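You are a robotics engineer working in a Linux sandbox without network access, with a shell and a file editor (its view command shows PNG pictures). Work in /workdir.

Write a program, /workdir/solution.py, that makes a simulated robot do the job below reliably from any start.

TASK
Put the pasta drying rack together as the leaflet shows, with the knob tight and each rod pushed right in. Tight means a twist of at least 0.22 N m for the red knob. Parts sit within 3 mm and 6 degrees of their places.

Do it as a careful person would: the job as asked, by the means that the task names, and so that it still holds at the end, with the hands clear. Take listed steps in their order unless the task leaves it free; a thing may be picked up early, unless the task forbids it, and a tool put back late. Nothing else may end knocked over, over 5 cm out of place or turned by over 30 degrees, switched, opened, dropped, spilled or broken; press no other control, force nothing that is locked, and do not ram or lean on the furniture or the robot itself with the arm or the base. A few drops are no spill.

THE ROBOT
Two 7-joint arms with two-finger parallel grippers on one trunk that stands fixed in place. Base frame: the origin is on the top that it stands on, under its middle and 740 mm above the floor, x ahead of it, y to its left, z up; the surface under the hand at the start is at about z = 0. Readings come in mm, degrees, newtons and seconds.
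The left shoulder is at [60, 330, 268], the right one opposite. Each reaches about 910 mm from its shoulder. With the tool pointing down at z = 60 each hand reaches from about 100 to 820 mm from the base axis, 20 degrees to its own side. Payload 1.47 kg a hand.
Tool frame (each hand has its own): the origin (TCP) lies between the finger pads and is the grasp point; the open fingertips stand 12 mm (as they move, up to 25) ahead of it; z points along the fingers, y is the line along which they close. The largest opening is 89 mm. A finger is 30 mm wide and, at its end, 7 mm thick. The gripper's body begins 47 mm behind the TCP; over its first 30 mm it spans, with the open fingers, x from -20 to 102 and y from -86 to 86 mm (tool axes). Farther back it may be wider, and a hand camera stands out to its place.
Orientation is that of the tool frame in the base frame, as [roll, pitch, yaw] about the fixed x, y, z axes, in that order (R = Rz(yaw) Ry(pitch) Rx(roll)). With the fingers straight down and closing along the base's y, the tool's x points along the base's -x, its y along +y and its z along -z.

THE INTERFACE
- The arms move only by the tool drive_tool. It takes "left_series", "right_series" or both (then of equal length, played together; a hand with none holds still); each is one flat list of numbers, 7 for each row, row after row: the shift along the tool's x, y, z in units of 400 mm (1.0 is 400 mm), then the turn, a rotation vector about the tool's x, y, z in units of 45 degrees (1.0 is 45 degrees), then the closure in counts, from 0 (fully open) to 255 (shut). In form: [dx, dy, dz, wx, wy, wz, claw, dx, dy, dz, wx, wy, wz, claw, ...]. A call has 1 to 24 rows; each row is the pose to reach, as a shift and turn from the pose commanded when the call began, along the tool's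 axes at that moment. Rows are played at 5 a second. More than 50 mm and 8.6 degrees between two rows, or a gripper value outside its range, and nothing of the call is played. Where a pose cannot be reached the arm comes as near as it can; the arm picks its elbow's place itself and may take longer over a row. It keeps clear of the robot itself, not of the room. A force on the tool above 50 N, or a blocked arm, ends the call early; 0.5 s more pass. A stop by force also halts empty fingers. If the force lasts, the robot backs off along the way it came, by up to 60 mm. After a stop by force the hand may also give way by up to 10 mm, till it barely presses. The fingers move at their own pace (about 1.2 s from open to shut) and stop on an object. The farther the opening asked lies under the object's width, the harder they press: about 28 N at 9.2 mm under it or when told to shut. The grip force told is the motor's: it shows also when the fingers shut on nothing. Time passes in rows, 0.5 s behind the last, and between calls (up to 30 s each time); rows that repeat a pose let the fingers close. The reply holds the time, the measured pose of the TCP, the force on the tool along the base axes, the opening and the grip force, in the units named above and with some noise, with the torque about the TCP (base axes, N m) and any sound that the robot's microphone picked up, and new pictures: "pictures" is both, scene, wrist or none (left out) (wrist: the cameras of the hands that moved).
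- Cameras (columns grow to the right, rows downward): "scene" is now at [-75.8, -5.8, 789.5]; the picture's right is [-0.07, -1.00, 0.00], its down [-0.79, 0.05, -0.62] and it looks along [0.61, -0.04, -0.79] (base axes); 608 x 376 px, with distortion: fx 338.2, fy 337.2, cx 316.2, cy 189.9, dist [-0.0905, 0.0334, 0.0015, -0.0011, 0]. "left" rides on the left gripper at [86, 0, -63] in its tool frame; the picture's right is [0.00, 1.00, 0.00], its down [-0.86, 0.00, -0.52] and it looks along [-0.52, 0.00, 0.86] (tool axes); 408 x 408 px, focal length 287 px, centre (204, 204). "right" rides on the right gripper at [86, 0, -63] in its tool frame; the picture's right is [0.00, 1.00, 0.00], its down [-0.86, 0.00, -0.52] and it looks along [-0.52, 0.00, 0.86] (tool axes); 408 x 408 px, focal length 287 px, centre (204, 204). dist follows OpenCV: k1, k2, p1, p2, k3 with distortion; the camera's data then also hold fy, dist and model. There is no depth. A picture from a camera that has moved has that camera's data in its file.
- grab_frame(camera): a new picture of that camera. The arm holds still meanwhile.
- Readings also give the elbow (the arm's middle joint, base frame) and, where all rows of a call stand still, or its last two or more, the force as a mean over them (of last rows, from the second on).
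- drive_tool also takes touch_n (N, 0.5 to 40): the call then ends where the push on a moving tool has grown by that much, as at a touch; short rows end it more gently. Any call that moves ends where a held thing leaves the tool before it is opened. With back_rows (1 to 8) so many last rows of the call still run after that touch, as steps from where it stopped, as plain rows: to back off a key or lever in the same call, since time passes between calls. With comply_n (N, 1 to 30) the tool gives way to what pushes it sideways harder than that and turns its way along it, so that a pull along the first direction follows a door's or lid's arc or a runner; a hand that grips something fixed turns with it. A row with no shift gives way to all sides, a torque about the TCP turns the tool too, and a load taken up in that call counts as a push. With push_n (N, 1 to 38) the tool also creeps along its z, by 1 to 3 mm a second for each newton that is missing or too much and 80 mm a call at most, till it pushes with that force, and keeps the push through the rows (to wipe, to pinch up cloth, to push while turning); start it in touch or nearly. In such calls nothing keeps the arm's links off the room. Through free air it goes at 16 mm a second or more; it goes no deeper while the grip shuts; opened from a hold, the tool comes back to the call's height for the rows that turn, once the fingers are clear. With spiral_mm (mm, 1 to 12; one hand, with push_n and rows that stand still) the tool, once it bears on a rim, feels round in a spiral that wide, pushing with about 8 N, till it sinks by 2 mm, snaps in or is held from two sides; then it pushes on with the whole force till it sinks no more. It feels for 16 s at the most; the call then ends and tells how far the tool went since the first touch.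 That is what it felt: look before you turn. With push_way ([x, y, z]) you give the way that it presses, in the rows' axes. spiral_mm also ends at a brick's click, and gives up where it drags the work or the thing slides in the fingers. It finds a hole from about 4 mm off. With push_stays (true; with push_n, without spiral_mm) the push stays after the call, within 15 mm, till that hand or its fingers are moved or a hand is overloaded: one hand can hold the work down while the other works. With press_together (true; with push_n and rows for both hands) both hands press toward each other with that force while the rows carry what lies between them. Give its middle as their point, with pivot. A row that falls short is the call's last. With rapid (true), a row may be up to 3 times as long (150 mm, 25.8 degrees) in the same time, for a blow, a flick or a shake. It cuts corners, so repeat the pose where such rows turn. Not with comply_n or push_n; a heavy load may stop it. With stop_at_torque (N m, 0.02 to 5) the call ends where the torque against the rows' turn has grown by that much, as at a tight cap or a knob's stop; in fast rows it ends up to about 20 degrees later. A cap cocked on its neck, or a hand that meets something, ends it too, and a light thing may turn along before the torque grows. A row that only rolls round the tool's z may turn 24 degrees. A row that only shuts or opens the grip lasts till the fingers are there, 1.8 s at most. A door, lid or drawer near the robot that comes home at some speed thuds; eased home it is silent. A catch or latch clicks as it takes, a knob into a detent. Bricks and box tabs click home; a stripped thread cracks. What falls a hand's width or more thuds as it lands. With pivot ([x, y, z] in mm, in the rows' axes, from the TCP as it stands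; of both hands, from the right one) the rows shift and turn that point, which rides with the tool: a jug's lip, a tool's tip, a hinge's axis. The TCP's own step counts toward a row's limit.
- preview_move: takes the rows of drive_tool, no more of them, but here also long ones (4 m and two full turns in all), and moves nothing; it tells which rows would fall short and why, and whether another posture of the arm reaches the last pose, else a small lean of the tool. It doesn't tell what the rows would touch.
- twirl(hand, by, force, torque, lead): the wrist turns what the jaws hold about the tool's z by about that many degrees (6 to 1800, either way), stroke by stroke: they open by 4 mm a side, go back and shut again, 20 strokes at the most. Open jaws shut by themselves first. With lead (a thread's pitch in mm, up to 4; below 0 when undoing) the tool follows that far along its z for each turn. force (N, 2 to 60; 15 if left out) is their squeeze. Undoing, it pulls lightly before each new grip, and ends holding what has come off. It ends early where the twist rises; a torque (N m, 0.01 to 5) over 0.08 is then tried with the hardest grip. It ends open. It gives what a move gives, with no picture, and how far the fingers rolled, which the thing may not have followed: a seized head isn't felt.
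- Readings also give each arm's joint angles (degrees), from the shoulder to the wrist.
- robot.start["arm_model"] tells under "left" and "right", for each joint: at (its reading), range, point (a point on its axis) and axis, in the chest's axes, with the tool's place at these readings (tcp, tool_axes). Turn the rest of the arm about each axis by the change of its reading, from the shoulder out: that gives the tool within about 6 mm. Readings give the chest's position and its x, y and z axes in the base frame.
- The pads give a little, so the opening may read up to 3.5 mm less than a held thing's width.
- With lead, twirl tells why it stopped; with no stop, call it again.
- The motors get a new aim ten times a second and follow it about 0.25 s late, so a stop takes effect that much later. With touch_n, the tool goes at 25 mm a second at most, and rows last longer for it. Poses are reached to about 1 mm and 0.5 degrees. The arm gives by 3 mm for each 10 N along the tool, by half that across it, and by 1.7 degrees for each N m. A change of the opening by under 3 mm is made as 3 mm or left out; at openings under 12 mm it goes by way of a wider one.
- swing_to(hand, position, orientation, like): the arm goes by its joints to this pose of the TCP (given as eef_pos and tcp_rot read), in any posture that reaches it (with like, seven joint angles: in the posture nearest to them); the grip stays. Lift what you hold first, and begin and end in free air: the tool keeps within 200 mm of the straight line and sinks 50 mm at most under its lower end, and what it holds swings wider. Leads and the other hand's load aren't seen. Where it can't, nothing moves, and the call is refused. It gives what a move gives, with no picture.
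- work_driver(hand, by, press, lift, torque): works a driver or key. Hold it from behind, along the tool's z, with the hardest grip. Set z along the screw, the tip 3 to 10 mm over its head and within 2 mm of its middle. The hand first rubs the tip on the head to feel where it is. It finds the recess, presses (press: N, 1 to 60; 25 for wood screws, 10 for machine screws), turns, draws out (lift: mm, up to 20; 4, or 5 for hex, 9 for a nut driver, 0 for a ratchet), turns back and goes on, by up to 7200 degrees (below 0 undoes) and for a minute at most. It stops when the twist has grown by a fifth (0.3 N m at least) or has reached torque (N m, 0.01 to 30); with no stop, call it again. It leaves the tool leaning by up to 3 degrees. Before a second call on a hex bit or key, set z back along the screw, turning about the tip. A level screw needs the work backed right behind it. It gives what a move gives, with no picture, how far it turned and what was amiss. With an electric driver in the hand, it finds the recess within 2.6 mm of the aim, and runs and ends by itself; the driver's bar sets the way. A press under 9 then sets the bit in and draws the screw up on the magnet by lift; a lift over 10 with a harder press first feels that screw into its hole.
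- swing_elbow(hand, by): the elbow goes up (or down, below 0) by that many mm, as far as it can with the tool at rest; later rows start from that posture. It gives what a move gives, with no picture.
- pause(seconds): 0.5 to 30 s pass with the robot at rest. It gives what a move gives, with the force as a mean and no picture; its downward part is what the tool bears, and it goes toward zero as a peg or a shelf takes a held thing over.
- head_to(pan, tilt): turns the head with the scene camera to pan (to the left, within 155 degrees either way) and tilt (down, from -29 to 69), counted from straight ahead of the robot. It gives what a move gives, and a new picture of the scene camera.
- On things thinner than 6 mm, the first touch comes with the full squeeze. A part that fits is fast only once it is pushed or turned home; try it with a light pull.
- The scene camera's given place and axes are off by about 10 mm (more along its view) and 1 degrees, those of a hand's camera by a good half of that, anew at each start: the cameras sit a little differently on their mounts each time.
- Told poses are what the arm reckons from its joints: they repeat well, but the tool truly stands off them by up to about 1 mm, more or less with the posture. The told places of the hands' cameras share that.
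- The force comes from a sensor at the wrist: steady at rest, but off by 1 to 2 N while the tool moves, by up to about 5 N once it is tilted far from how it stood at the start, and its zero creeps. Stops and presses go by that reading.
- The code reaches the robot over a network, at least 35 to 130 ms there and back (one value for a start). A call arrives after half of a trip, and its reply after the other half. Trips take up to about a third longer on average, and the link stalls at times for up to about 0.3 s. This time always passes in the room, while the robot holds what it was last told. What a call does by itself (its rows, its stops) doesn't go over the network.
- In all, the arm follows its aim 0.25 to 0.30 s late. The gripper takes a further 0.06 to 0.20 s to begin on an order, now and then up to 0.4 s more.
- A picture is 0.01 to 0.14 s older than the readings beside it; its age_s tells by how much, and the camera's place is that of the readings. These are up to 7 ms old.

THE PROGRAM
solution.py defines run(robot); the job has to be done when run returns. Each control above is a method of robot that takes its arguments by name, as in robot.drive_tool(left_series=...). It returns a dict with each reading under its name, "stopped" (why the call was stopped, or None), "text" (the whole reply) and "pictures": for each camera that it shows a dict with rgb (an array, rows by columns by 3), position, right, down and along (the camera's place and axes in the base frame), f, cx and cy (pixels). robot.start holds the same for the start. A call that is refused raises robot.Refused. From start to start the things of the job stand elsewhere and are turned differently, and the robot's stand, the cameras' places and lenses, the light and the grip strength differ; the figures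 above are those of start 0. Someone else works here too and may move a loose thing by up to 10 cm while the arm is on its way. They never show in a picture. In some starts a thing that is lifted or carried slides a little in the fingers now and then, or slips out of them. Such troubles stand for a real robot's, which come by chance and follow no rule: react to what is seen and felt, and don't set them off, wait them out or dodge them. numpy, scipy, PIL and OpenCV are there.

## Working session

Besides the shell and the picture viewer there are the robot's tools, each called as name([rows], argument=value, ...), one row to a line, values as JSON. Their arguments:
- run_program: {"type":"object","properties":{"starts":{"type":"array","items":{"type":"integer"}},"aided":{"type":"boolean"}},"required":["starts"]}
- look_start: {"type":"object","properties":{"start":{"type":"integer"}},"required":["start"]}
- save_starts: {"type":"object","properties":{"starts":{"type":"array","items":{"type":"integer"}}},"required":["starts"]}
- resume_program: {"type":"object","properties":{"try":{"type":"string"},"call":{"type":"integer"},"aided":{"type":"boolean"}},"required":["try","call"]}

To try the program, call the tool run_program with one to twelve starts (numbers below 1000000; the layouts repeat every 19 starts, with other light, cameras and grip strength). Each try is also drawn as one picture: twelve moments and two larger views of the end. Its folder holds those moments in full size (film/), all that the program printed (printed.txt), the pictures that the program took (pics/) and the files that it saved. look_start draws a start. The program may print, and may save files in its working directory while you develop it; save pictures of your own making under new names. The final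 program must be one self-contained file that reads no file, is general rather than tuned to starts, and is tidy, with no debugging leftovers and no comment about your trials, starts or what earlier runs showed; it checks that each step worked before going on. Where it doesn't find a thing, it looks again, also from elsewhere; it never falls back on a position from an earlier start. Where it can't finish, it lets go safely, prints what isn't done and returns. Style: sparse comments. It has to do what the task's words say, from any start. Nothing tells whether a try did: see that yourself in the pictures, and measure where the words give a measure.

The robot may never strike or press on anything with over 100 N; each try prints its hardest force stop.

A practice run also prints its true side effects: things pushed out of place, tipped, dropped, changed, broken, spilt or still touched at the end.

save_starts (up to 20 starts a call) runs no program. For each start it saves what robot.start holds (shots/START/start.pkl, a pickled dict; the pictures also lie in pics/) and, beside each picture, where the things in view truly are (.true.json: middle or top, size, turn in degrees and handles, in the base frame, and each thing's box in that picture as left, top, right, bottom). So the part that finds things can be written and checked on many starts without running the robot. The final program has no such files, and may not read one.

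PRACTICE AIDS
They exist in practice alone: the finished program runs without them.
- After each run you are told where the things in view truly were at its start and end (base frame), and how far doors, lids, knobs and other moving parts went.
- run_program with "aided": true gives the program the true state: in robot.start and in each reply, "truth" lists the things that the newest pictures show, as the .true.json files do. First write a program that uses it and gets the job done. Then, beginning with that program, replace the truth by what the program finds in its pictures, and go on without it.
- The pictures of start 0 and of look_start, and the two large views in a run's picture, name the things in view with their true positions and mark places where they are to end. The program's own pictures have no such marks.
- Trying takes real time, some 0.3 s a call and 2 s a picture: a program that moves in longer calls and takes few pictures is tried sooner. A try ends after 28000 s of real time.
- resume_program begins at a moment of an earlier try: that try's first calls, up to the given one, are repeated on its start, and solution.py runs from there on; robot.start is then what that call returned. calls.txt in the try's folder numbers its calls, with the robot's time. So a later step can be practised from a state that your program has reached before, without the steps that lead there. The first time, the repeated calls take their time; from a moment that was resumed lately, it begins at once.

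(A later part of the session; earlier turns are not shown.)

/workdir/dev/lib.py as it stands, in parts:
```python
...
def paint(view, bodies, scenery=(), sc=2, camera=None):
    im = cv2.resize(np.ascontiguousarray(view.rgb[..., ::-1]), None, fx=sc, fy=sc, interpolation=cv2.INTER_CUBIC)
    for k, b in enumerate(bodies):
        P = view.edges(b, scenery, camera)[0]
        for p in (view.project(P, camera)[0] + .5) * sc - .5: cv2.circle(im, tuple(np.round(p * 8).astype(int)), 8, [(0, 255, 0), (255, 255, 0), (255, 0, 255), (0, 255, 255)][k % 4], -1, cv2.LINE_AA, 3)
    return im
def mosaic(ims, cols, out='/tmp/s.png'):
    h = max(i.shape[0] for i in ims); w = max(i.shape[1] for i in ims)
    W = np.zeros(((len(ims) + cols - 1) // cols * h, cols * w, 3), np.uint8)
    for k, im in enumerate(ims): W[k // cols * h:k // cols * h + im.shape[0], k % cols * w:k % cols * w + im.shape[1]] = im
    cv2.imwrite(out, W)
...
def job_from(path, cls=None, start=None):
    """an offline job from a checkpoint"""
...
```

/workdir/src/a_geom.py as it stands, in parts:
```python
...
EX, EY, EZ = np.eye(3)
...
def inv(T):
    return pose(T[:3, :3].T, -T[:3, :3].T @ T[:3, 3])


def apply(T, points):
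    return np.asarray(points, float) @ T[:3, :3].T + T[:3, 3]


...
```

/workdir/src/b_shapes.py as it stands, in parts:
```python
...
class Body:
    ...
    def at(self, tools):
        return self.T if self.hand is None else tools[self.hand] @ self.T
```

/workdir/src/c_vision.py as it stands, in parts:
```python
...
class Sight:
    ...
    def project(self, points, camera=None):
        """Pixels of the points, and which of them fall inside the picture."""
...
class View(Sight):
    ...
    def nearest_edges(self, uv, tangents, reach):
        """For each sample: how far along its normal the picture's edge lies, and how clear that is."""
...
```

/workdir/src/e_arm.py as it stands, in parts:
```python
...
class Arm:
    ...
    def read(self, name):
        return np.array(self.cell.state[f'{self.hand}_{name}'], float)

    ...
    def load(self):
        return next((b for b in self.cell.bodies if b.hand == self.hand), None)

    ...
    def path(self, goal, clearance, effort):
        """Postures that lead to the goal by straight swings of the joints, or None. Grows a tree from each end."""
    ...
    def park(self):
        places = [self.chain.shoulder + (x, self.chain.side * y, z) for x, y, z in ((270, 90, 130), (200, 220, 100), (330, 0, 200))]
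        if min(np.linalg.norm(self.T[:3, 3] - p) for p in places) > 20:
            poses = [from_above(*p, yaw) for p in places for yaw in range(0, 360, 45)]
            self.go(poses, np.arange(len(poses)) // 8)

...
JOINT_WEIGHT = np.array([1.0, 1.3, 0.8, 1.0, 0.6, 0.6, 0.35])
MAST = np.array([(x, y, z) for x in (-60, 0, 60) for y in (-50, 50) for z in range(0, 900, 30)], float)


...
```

View /tmp/s.png

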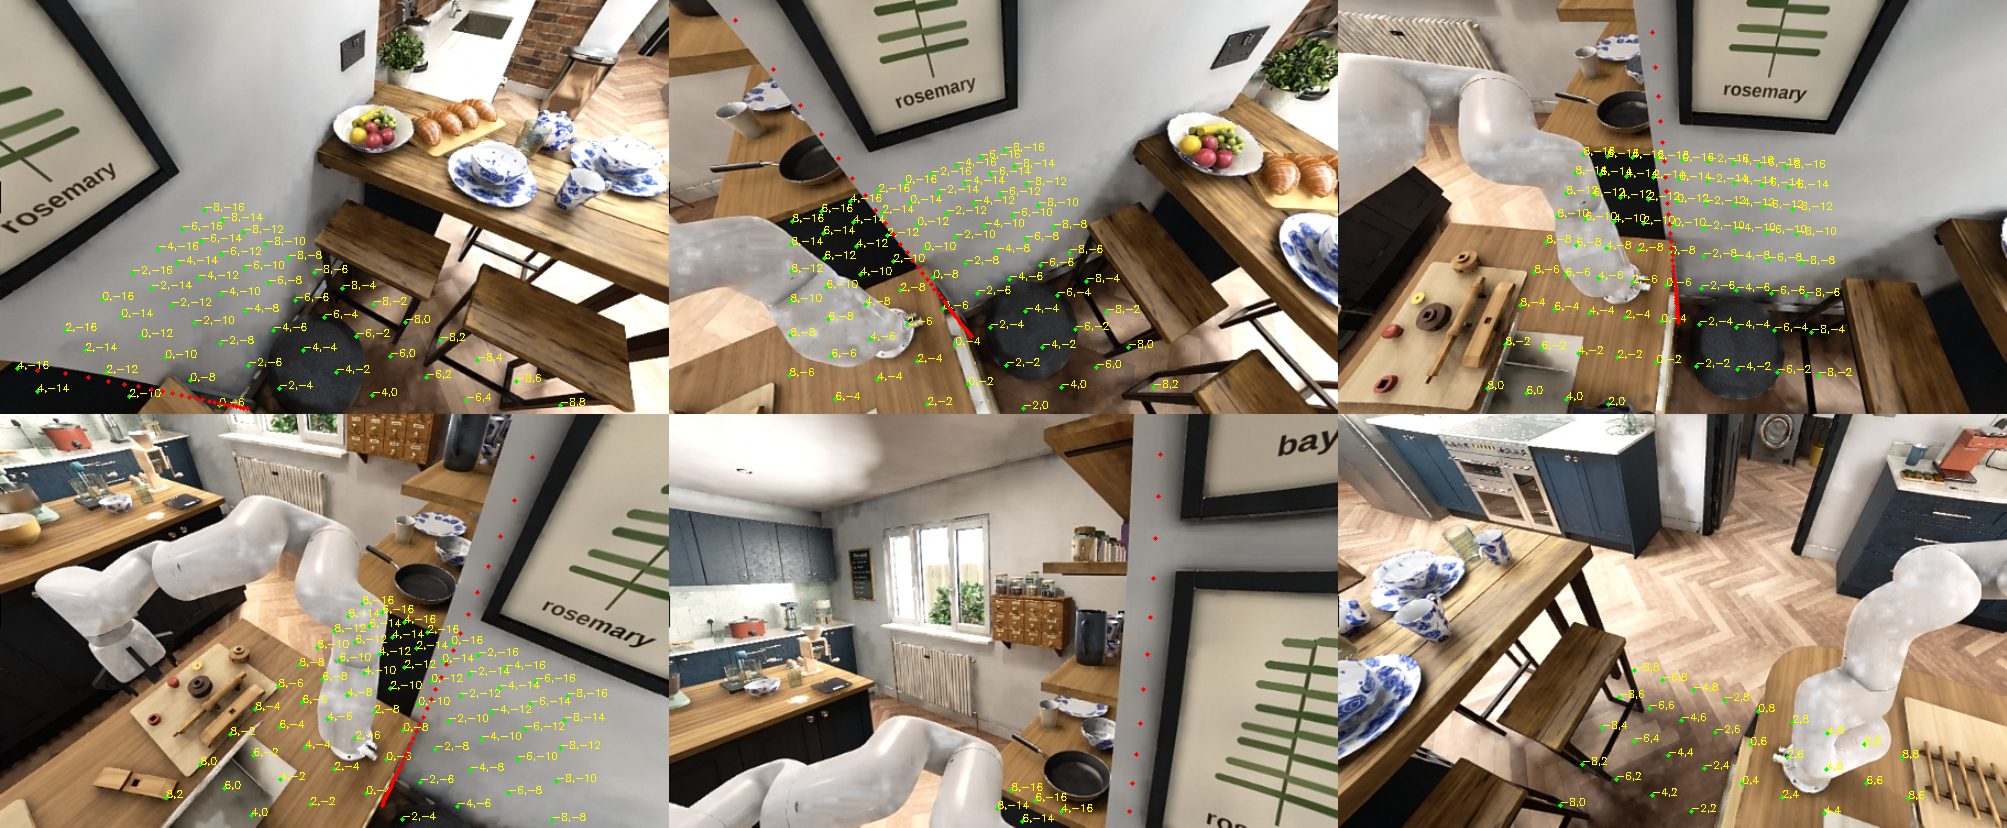

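```bash
cd /workdir && python3 - <<'E'
def sub(f, a, b, n=1):
    s=open(f).read(); assert a in s, (f,a); open(f,'w').write(s.replace(a,b,n))
f='src/e_arm.py'
sub(f,'''MAST = np.array([(x, y, z) for x in (-60, 0, 60) for y in (-50, 50) for z in range(0, 900, 30)], float)
''','''# In plan: the head's mast, and a fence before the wall and the sideboard at the table's right end.
FENCE = [(x, y) for x in (-60, 0, 60) for y in (-50, 50)] + [
    p for ends in (((-300, -430), (-30, -430)), ((-30, -430), (-30, -690)), ((-30, -690), (420, -690))) for p in np.linspace(*ends, 14)]
FIXTURES = np.array([(x, y, z) for x, y in FENCE for z in range(0, 900, 30)], float)
''')
sub(f,'[MAST]','[FIXTURES]')
sub(f,'((270, 90, 130), (200, 220, 100), (330, 0, 200))','((340, 90, 130), (380, 0, 200), (300, 170, 100))')
E
grep -A28 "== 15" runs/027_start2/notes.txt | grep "notc" | cut -c1-220; grep -A14 "== 11" runs/027_start2/notes.txt | grep "notc" | cut -c1-220; cat > /tmp/a.py <<'E'
import sys; sys.path.insert(0,'dev')
from lib import *
job=job_from('runs/027_start2/cp_18.pkl')
def setb(v):
    d={n:(T,h) for n,T,h in v.rec['bodies']}
    for n,p in job.parts.items(): p.T,p.hand=d[n]
c,vs=load('runs/027_start2',[99,100,143,144,131,132])
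ims=[]
for v in vs:
    setb(v); B=[p for p in job.parts.values() if p.hand]+[job.parts[n] for n in ('pale hub','dark hub','notched foot','post')]
    ims.append(paint(v,B,job.bodies,1.6))
mosaic([ims[k] for k in (0,2,4,1,3,5)],3)
E
python3 /tmp/a.py
```

```text
[492 v139]    notc 0.85 arch 0.76 post 0.71 pale 0.71 dark 0.71 coll 0.58 wash 0.56 knob 0.50 [-0.93  0.35  0.46 -0.11 -0.16 -0.27]
[496 v141]    notc 0.81 arch 0.75 post 0.73 pale 0.71 dark 0.62 coll 0.49 wash 0.49 knob 0.39 rod  0.78 [-0.21  0.51 -0.53 -0.05 -0.03  0.24] [ 0.21  0.01 -0.43  0.01 -0.13 -0.  ]
[499 v143]    notc 0.80 arch 0.76 post 0.68 pale 0.75 dark 0.59 coll 0.49 wash 0.51 knob 0.40 rod  0.78 [-0.3  -0.6   0.23  0.12 -0.08  0.86] [-0.32  0.01  0.75 -0.01  0.04 -0.02]
[502 v145]    notc 0.82 arch 0.75 post 0.65 pale 0.73 dark 0.60 coll 0.49 wash 0.50 knob 0.41 rod  0.77 [ 0.27 -0.25 -0.16  0.02  0.   -0.55] [ 0.03  0.06 -0.48 -0.05 -0.28 -0.03]
[541 v147]    notc 0.80 arch 0.72 post 0.59 pale 0.38 dark 0.33 coll 0.19 wash 0.50 knob 0.25 rod  0.75 [-0.73  2.59  0.81 -0.28 -0.06 -0.13] [-1.79  0.31  1.14 -1.03 -0.2   1.05]
[561 v151]    notc 0.78 arch 0.81 post 0.78 pale 0.60 dark 0.79 coll 0.00 wash 0.61 knob 0.57 [ 1.24 -1.83 -0.63  0.18  0.21 -0.03]
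[566 v153]    notc 0.82 arch 0.82 post 0.76 pale 0.67 dark 0.64 coll 0.00 wash 0.62 knob 0.39 rod  0.75 [-0.1   0.34  0.14 -0.02 -0.07  0.81] [-0.27 -0.01  0.11  0.04 -0.25 -0.04]
[569 v155]    notc 0.80 arch 0.82 post 0.71 pale 0.66 dark 0.65 coll 0.00 wash 0.62 knob 0.43 rod  0.80 [-0.08 -0.09 -0.06  0.02 -0.06  0.2 ] [-0.04  0.05  0.21 -0.02  0.02 -0.01]
[576 v157]    notc 0.80 arch 0.79 post 0.72 pale 0.75 dark 0.69 coll 0.26 wash 0.62 knob 0.42 rod  0.85 [ 0.7   0.23 -0.13 -0.07  0.12  0.2 ] [-0.59 -0.67 -0.69 -0.09  0.08  0.79]
[330 v97]    notc 0.87 arch 0.67 post 0.82 pale 0.72 dark 0.73 coll 0.52 wash 0.63 knob 0.43 [-0.35 -0.75 -0.26  0.05  0.11 -0.29]
[334 v99]    notc 0.89 arch 0.67 post 0.78 pale 0.73 dark 0.61 coll 0.57 wash 0.47 knob 0.43 rod  0.75 [ 0.23  0.35  0.18  0.02 -0.14 -0.62] [-0.13 -0.03  0.02  0.05 -0.19  0.  ]
[337 v101]    notc 0.88 arch 0.71 post 0.80 pale 0.73 dark 0.62 coll 0.57 wash 0.45 knob 0.44 rod  0.75 [-0.06  0.01 -0.08  0.04  0.06  0.3 ] [-0.02 -0.05 -0.13  0.04  0.02 -0.01]
[366 v103]    notc 0.85 arch 0.72 post 0.81 pale 0.74 dark 0.61 coll 0.63 wash 0.52 knob 0.51 rod  0.81 [ 0.83  1.49  0.31 -0.   -0.12 -0.89] [-0.53  1.14 -1.03  0.05 -0.17 -0.27]
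```

View /tmp/s.png

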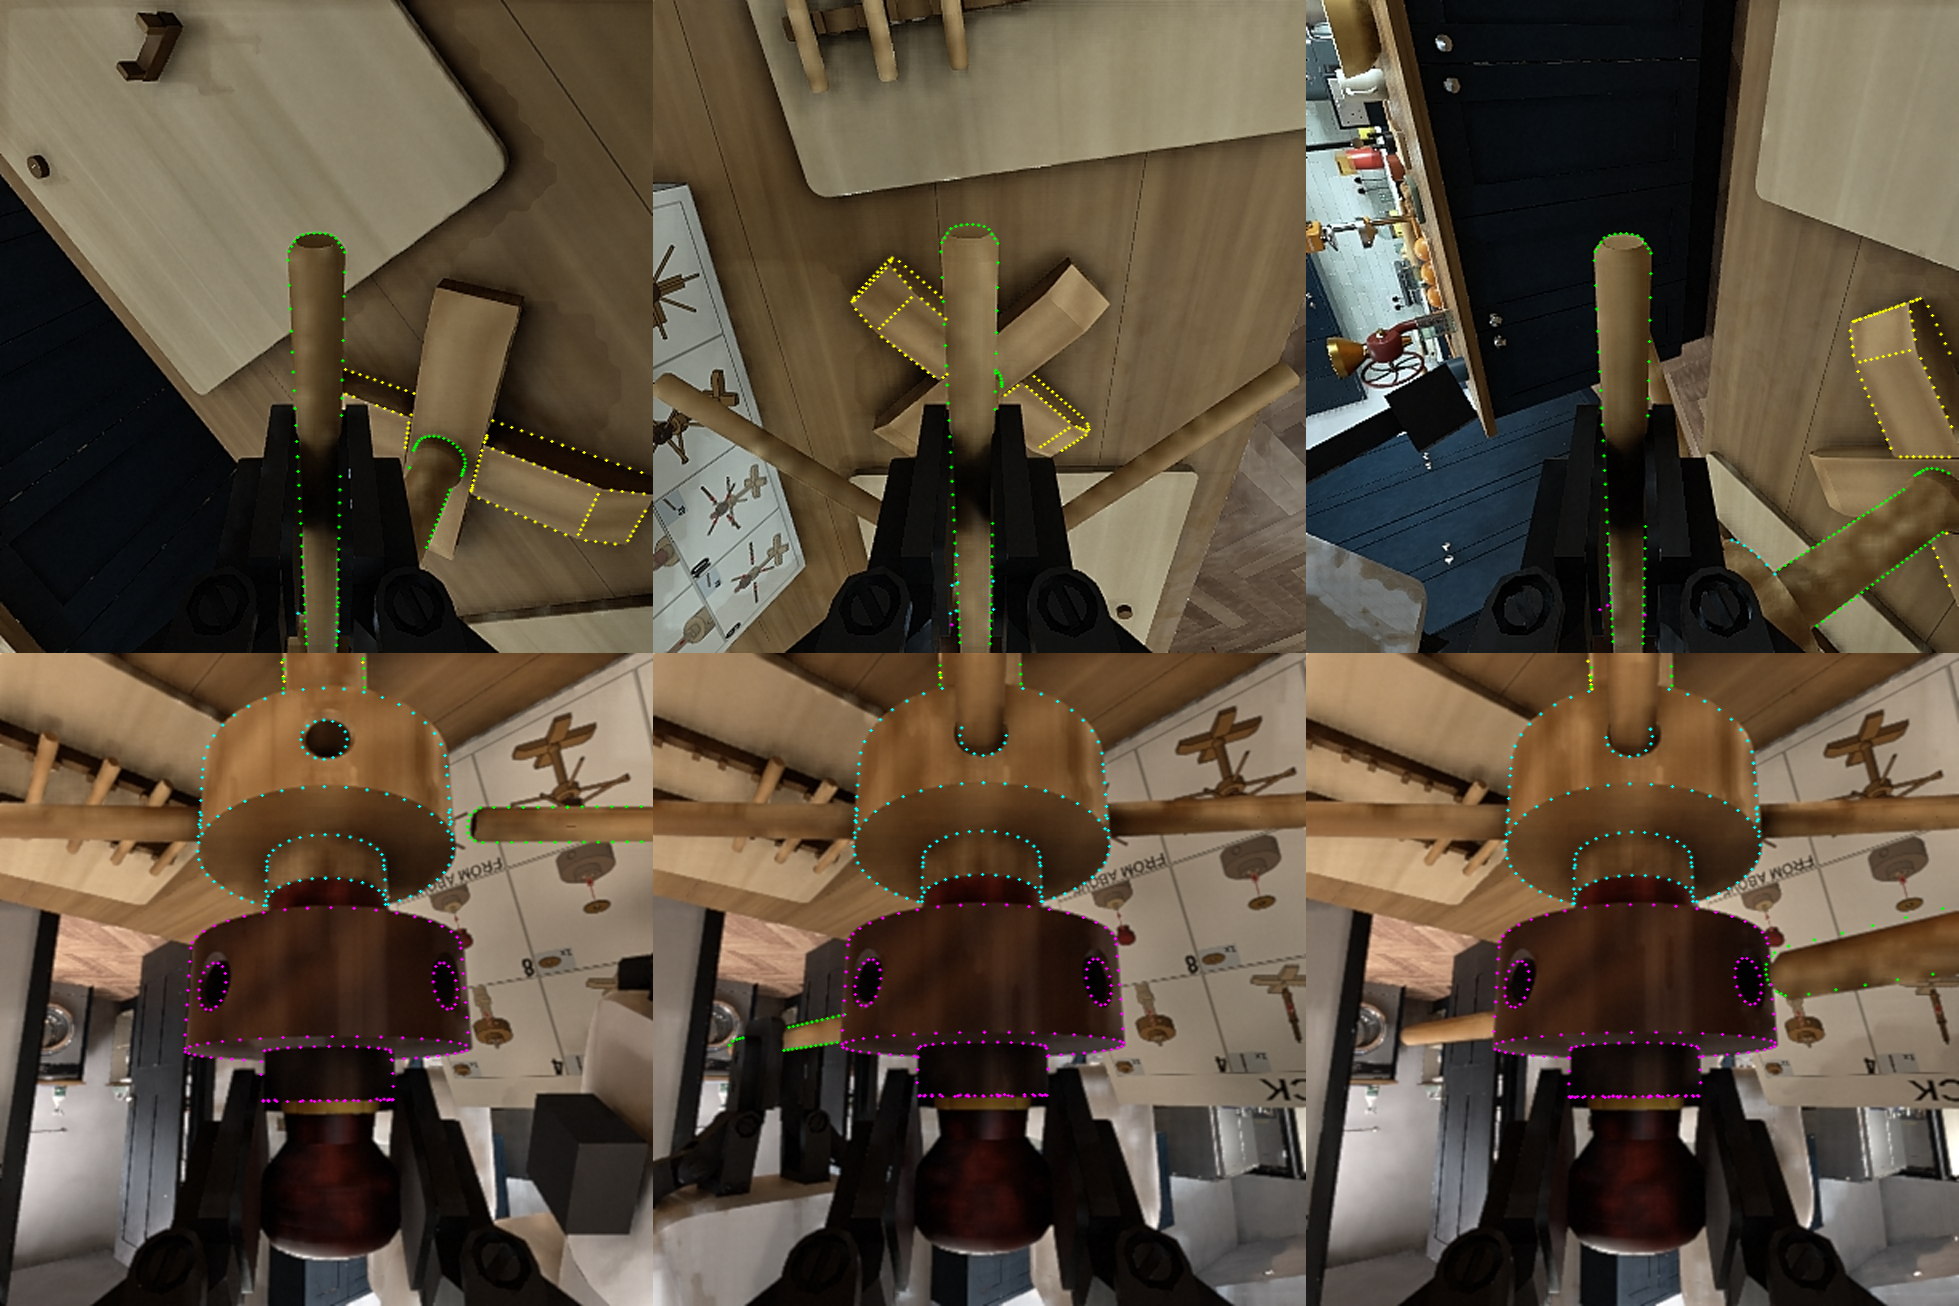

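```bash
cd /workdir && cat > /tmp/a.py <<'E'
import sys; sys.path.insert(0,'dev')
from lib import *
job=job_from('runs/027_start2/cp_18.pkl')
def setb(v):
    d={n:(T,h) for n,T,h in v.rec['bodies']}
    for n,p in job.parts.items(): p.T,p.hand=d[n]
c,vs=load('runs/027_start2',range(81,167))
def widths(v,rod,zs):
    T=rod.at(v.tools); out=[]
    eye=apply(inv(T),v.camera[:3,3]); reach=np.hypot(*eye[:2])
    for z0,z1 in zs:
        o=[]
        for sign in (1,-1):
            a=np.arctan2(eye[1],eye[0])+sign*np.arccos(5/reach)
            n=np.array([np.cos(a),np.sin(a),0]); P=5*n+np.linspace(z0,z1,12)[:,None]*EZ
            uv,ok=v.project(apply(T,P)); t=v.project(apply(T,P+0.1*EZ))[0]-uv; t/=np.linalg.norm(t,axis=1)[:,None]
            if not ok.all(): o.append(np.nan); continue
            off,cl=v.nearest_edges(uv,t,3); s=((v.project(apply(T,P+0.1*n))[0]-uv)*(t[:,::-1]*[-1,1])).sum(1)/0.1
            o.append(np.median((off/s)[cl>0.4]) if (cl>0.4).sum()>4 else np.nan)
        out.append(10+sum(o))
    return np.array(out), reach
crops=[]
for k,v in enumerate(vs):
    setb(v)
    held=[p for p in job.rods if p.hand]
    if held and not any(n.startswith('rod') and h for n,T,h in vs[k-1].rec['bodies']):
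        rod=held[0]; print(v.number,'in hand',*widths(v,rod,[(38,50),(50,62),(62,71),(-45,-25)]))
        uv=v.project(apply(rod.at(v.tools),(0,0,72)))[0].astype(int)
        crops.append(paint(v,[rod],job.bodies,5)[uv[1]*5-110:uv[1]*5+110,uv[0]*5-120:uv[0]*5+120])
        setb(vs[k-1]); print('     hover',*widths(vs[k-1],rod,[(50,70),(10,30),(-30,-10)]))
for n in (90,100,110,122):
    v=vs[n-81]; setb(vs[n-80]); rod=[p for p in job.rods if p.base and 0] 
    setb(v); rod=[p for p in job.rods if p.hand][0]; print(n,v.hand,*widths(v,rod,[(-70,-60),(-60,-45)]))
    uv=v.project(apply(rod.at(v.tools),(0,0,-72)))[0].astype(int)
    crops.append(paint(v,[rod],job.bodies,8)[uv[1]*8-160:uv[1]*8+160,uv[0]*8-160:uv[0]*8+160])
mosaic(crops,4)
E
python3 /tmp/a.py
```

```text
82 in hand [ 9.89  9.98  9.93 10.28] 75.10423713003078
     hover [10.01  9.82  9.88] 140.987768773646
94 in hand [10.02 10.05 10.05 10.51] 75.2720984460134
     hover [ 9.94  9.89 10.04] 140.76393392206165
104 in hand [10.05 10.03  9.99 10.58] 76.24275213829398
     hover [9.79 9.75 9.74] 140.19273643547177
114 in hand [ 9.93 10.03 10.01 10.05] 75.35498423142896
     hover [ 9.93 10.03  9.79] 140.28538668850607
126 in hand [ 9.98 10.04  9.97 10.34] 75.59580956206614
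     hover [9.91 9.82 9.8 ] 141.31665314652477
136 in hand [10.06 10.1  10.03  9.68] 75.65866041999796
     hover [ nan 7.72 9.91] 141.1586619805655
148 in hand [10.   10.05  9.99 10.64] 76.57177311592437
     hover [ 8.82 10.12  7.83] 140.97865850714257
158 in hand [10.02 10.03 10.06 10.63] 74.88896444041964
     hover [nan nan nan] 140.46776088431355
90 right [10.02  9.81] 143.91930451700267
100 right [9.76 9.77] 144.92039697962034
110 right [9.72 9.65] 129.1784338305294
122 right [9.66 9.87] 132.51260089245037
```

View /tmp/s.png

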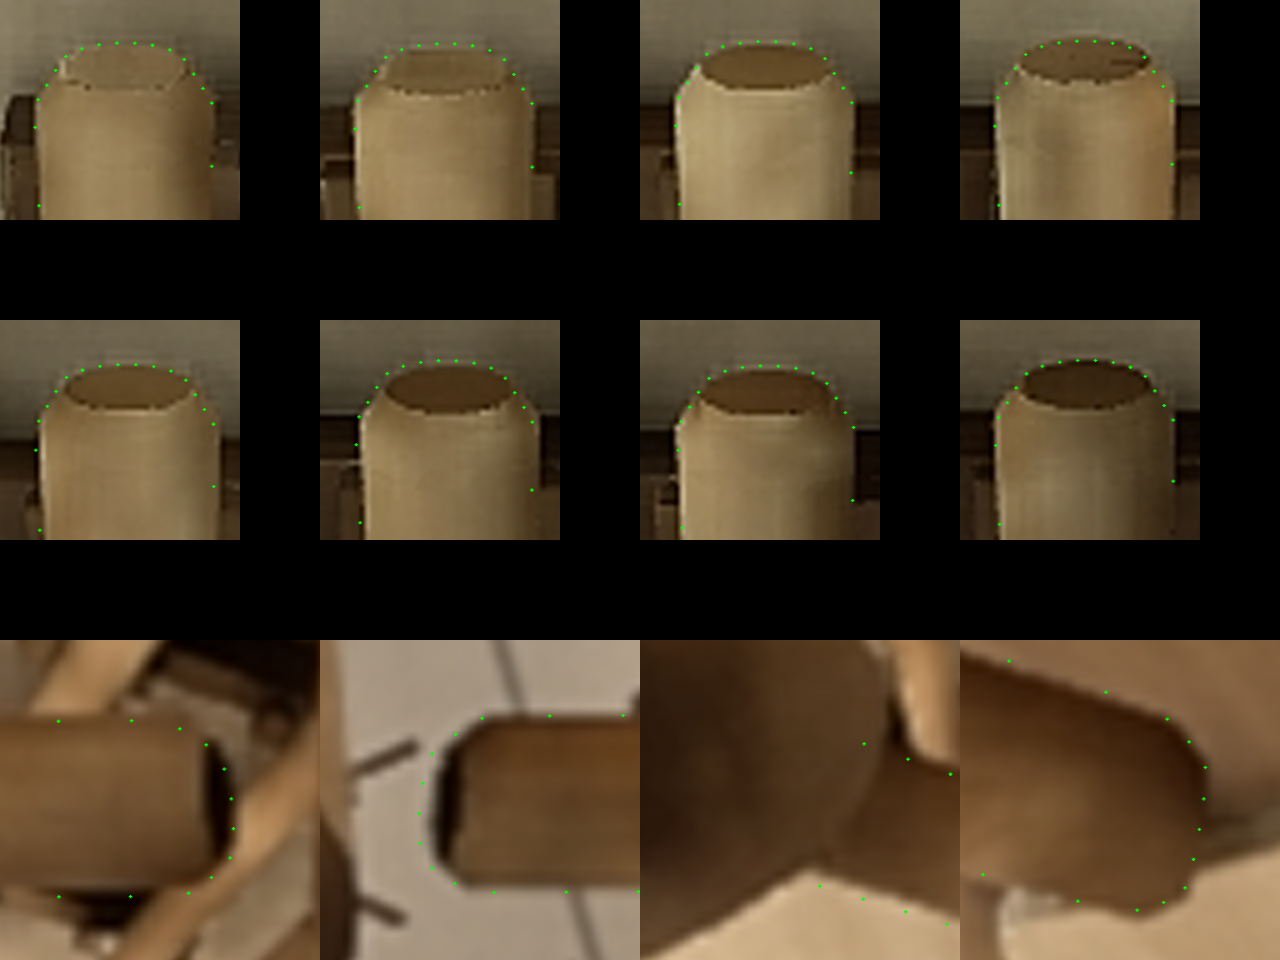

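```bash
cd /workdir; ls; wc -l src/*.py dev/*.py; ls runs | tail -20
```

```text
bak
dev
pics
runs
shots
solution.py
src
start0
    92 src/a_geom.py
   270 src/b_shapes.py
   361 src/c_vision.py
    85 src/d_chain.py
   338 src/e_arm.py
    97 src/f_parts.py
    63 src/g_grasp.py
   168 src/h_survey.py
   189 src/i_handle.py
   183 src/j_build.py
    42 dev/armfit.py
    51 dev/base.py
    15 dev/build.py
   125 dev/eng.py
    15 dev/go.py
    64 dev/lib.py
     4 dev/m1.py
    18 dev/m2.py
    14 dev/m3.py
    80 dev/measure.py
    25 dev/ov.py
    50 dev/rec.py
    12 dev/sheet.py
    33 dev/t1.py
    27 dev/t2.py
    21 dev/t_cal.py
    28 dev/t_col.py
    21 dev/t_find.py
    14 dev/t_leaf.py
    13 dev/t_row.py
    14 dev/t_tray.py
  2532 total
011_start2
012_start2
013_start2
014_start2
015_start2
016_start2
017_start2
018_start2
019_start2
020_start2
021_start2
022_start2
023_start2
024_start2
025_start2
026_start2
027_start11
027_start2
028_start11
029_start11
```

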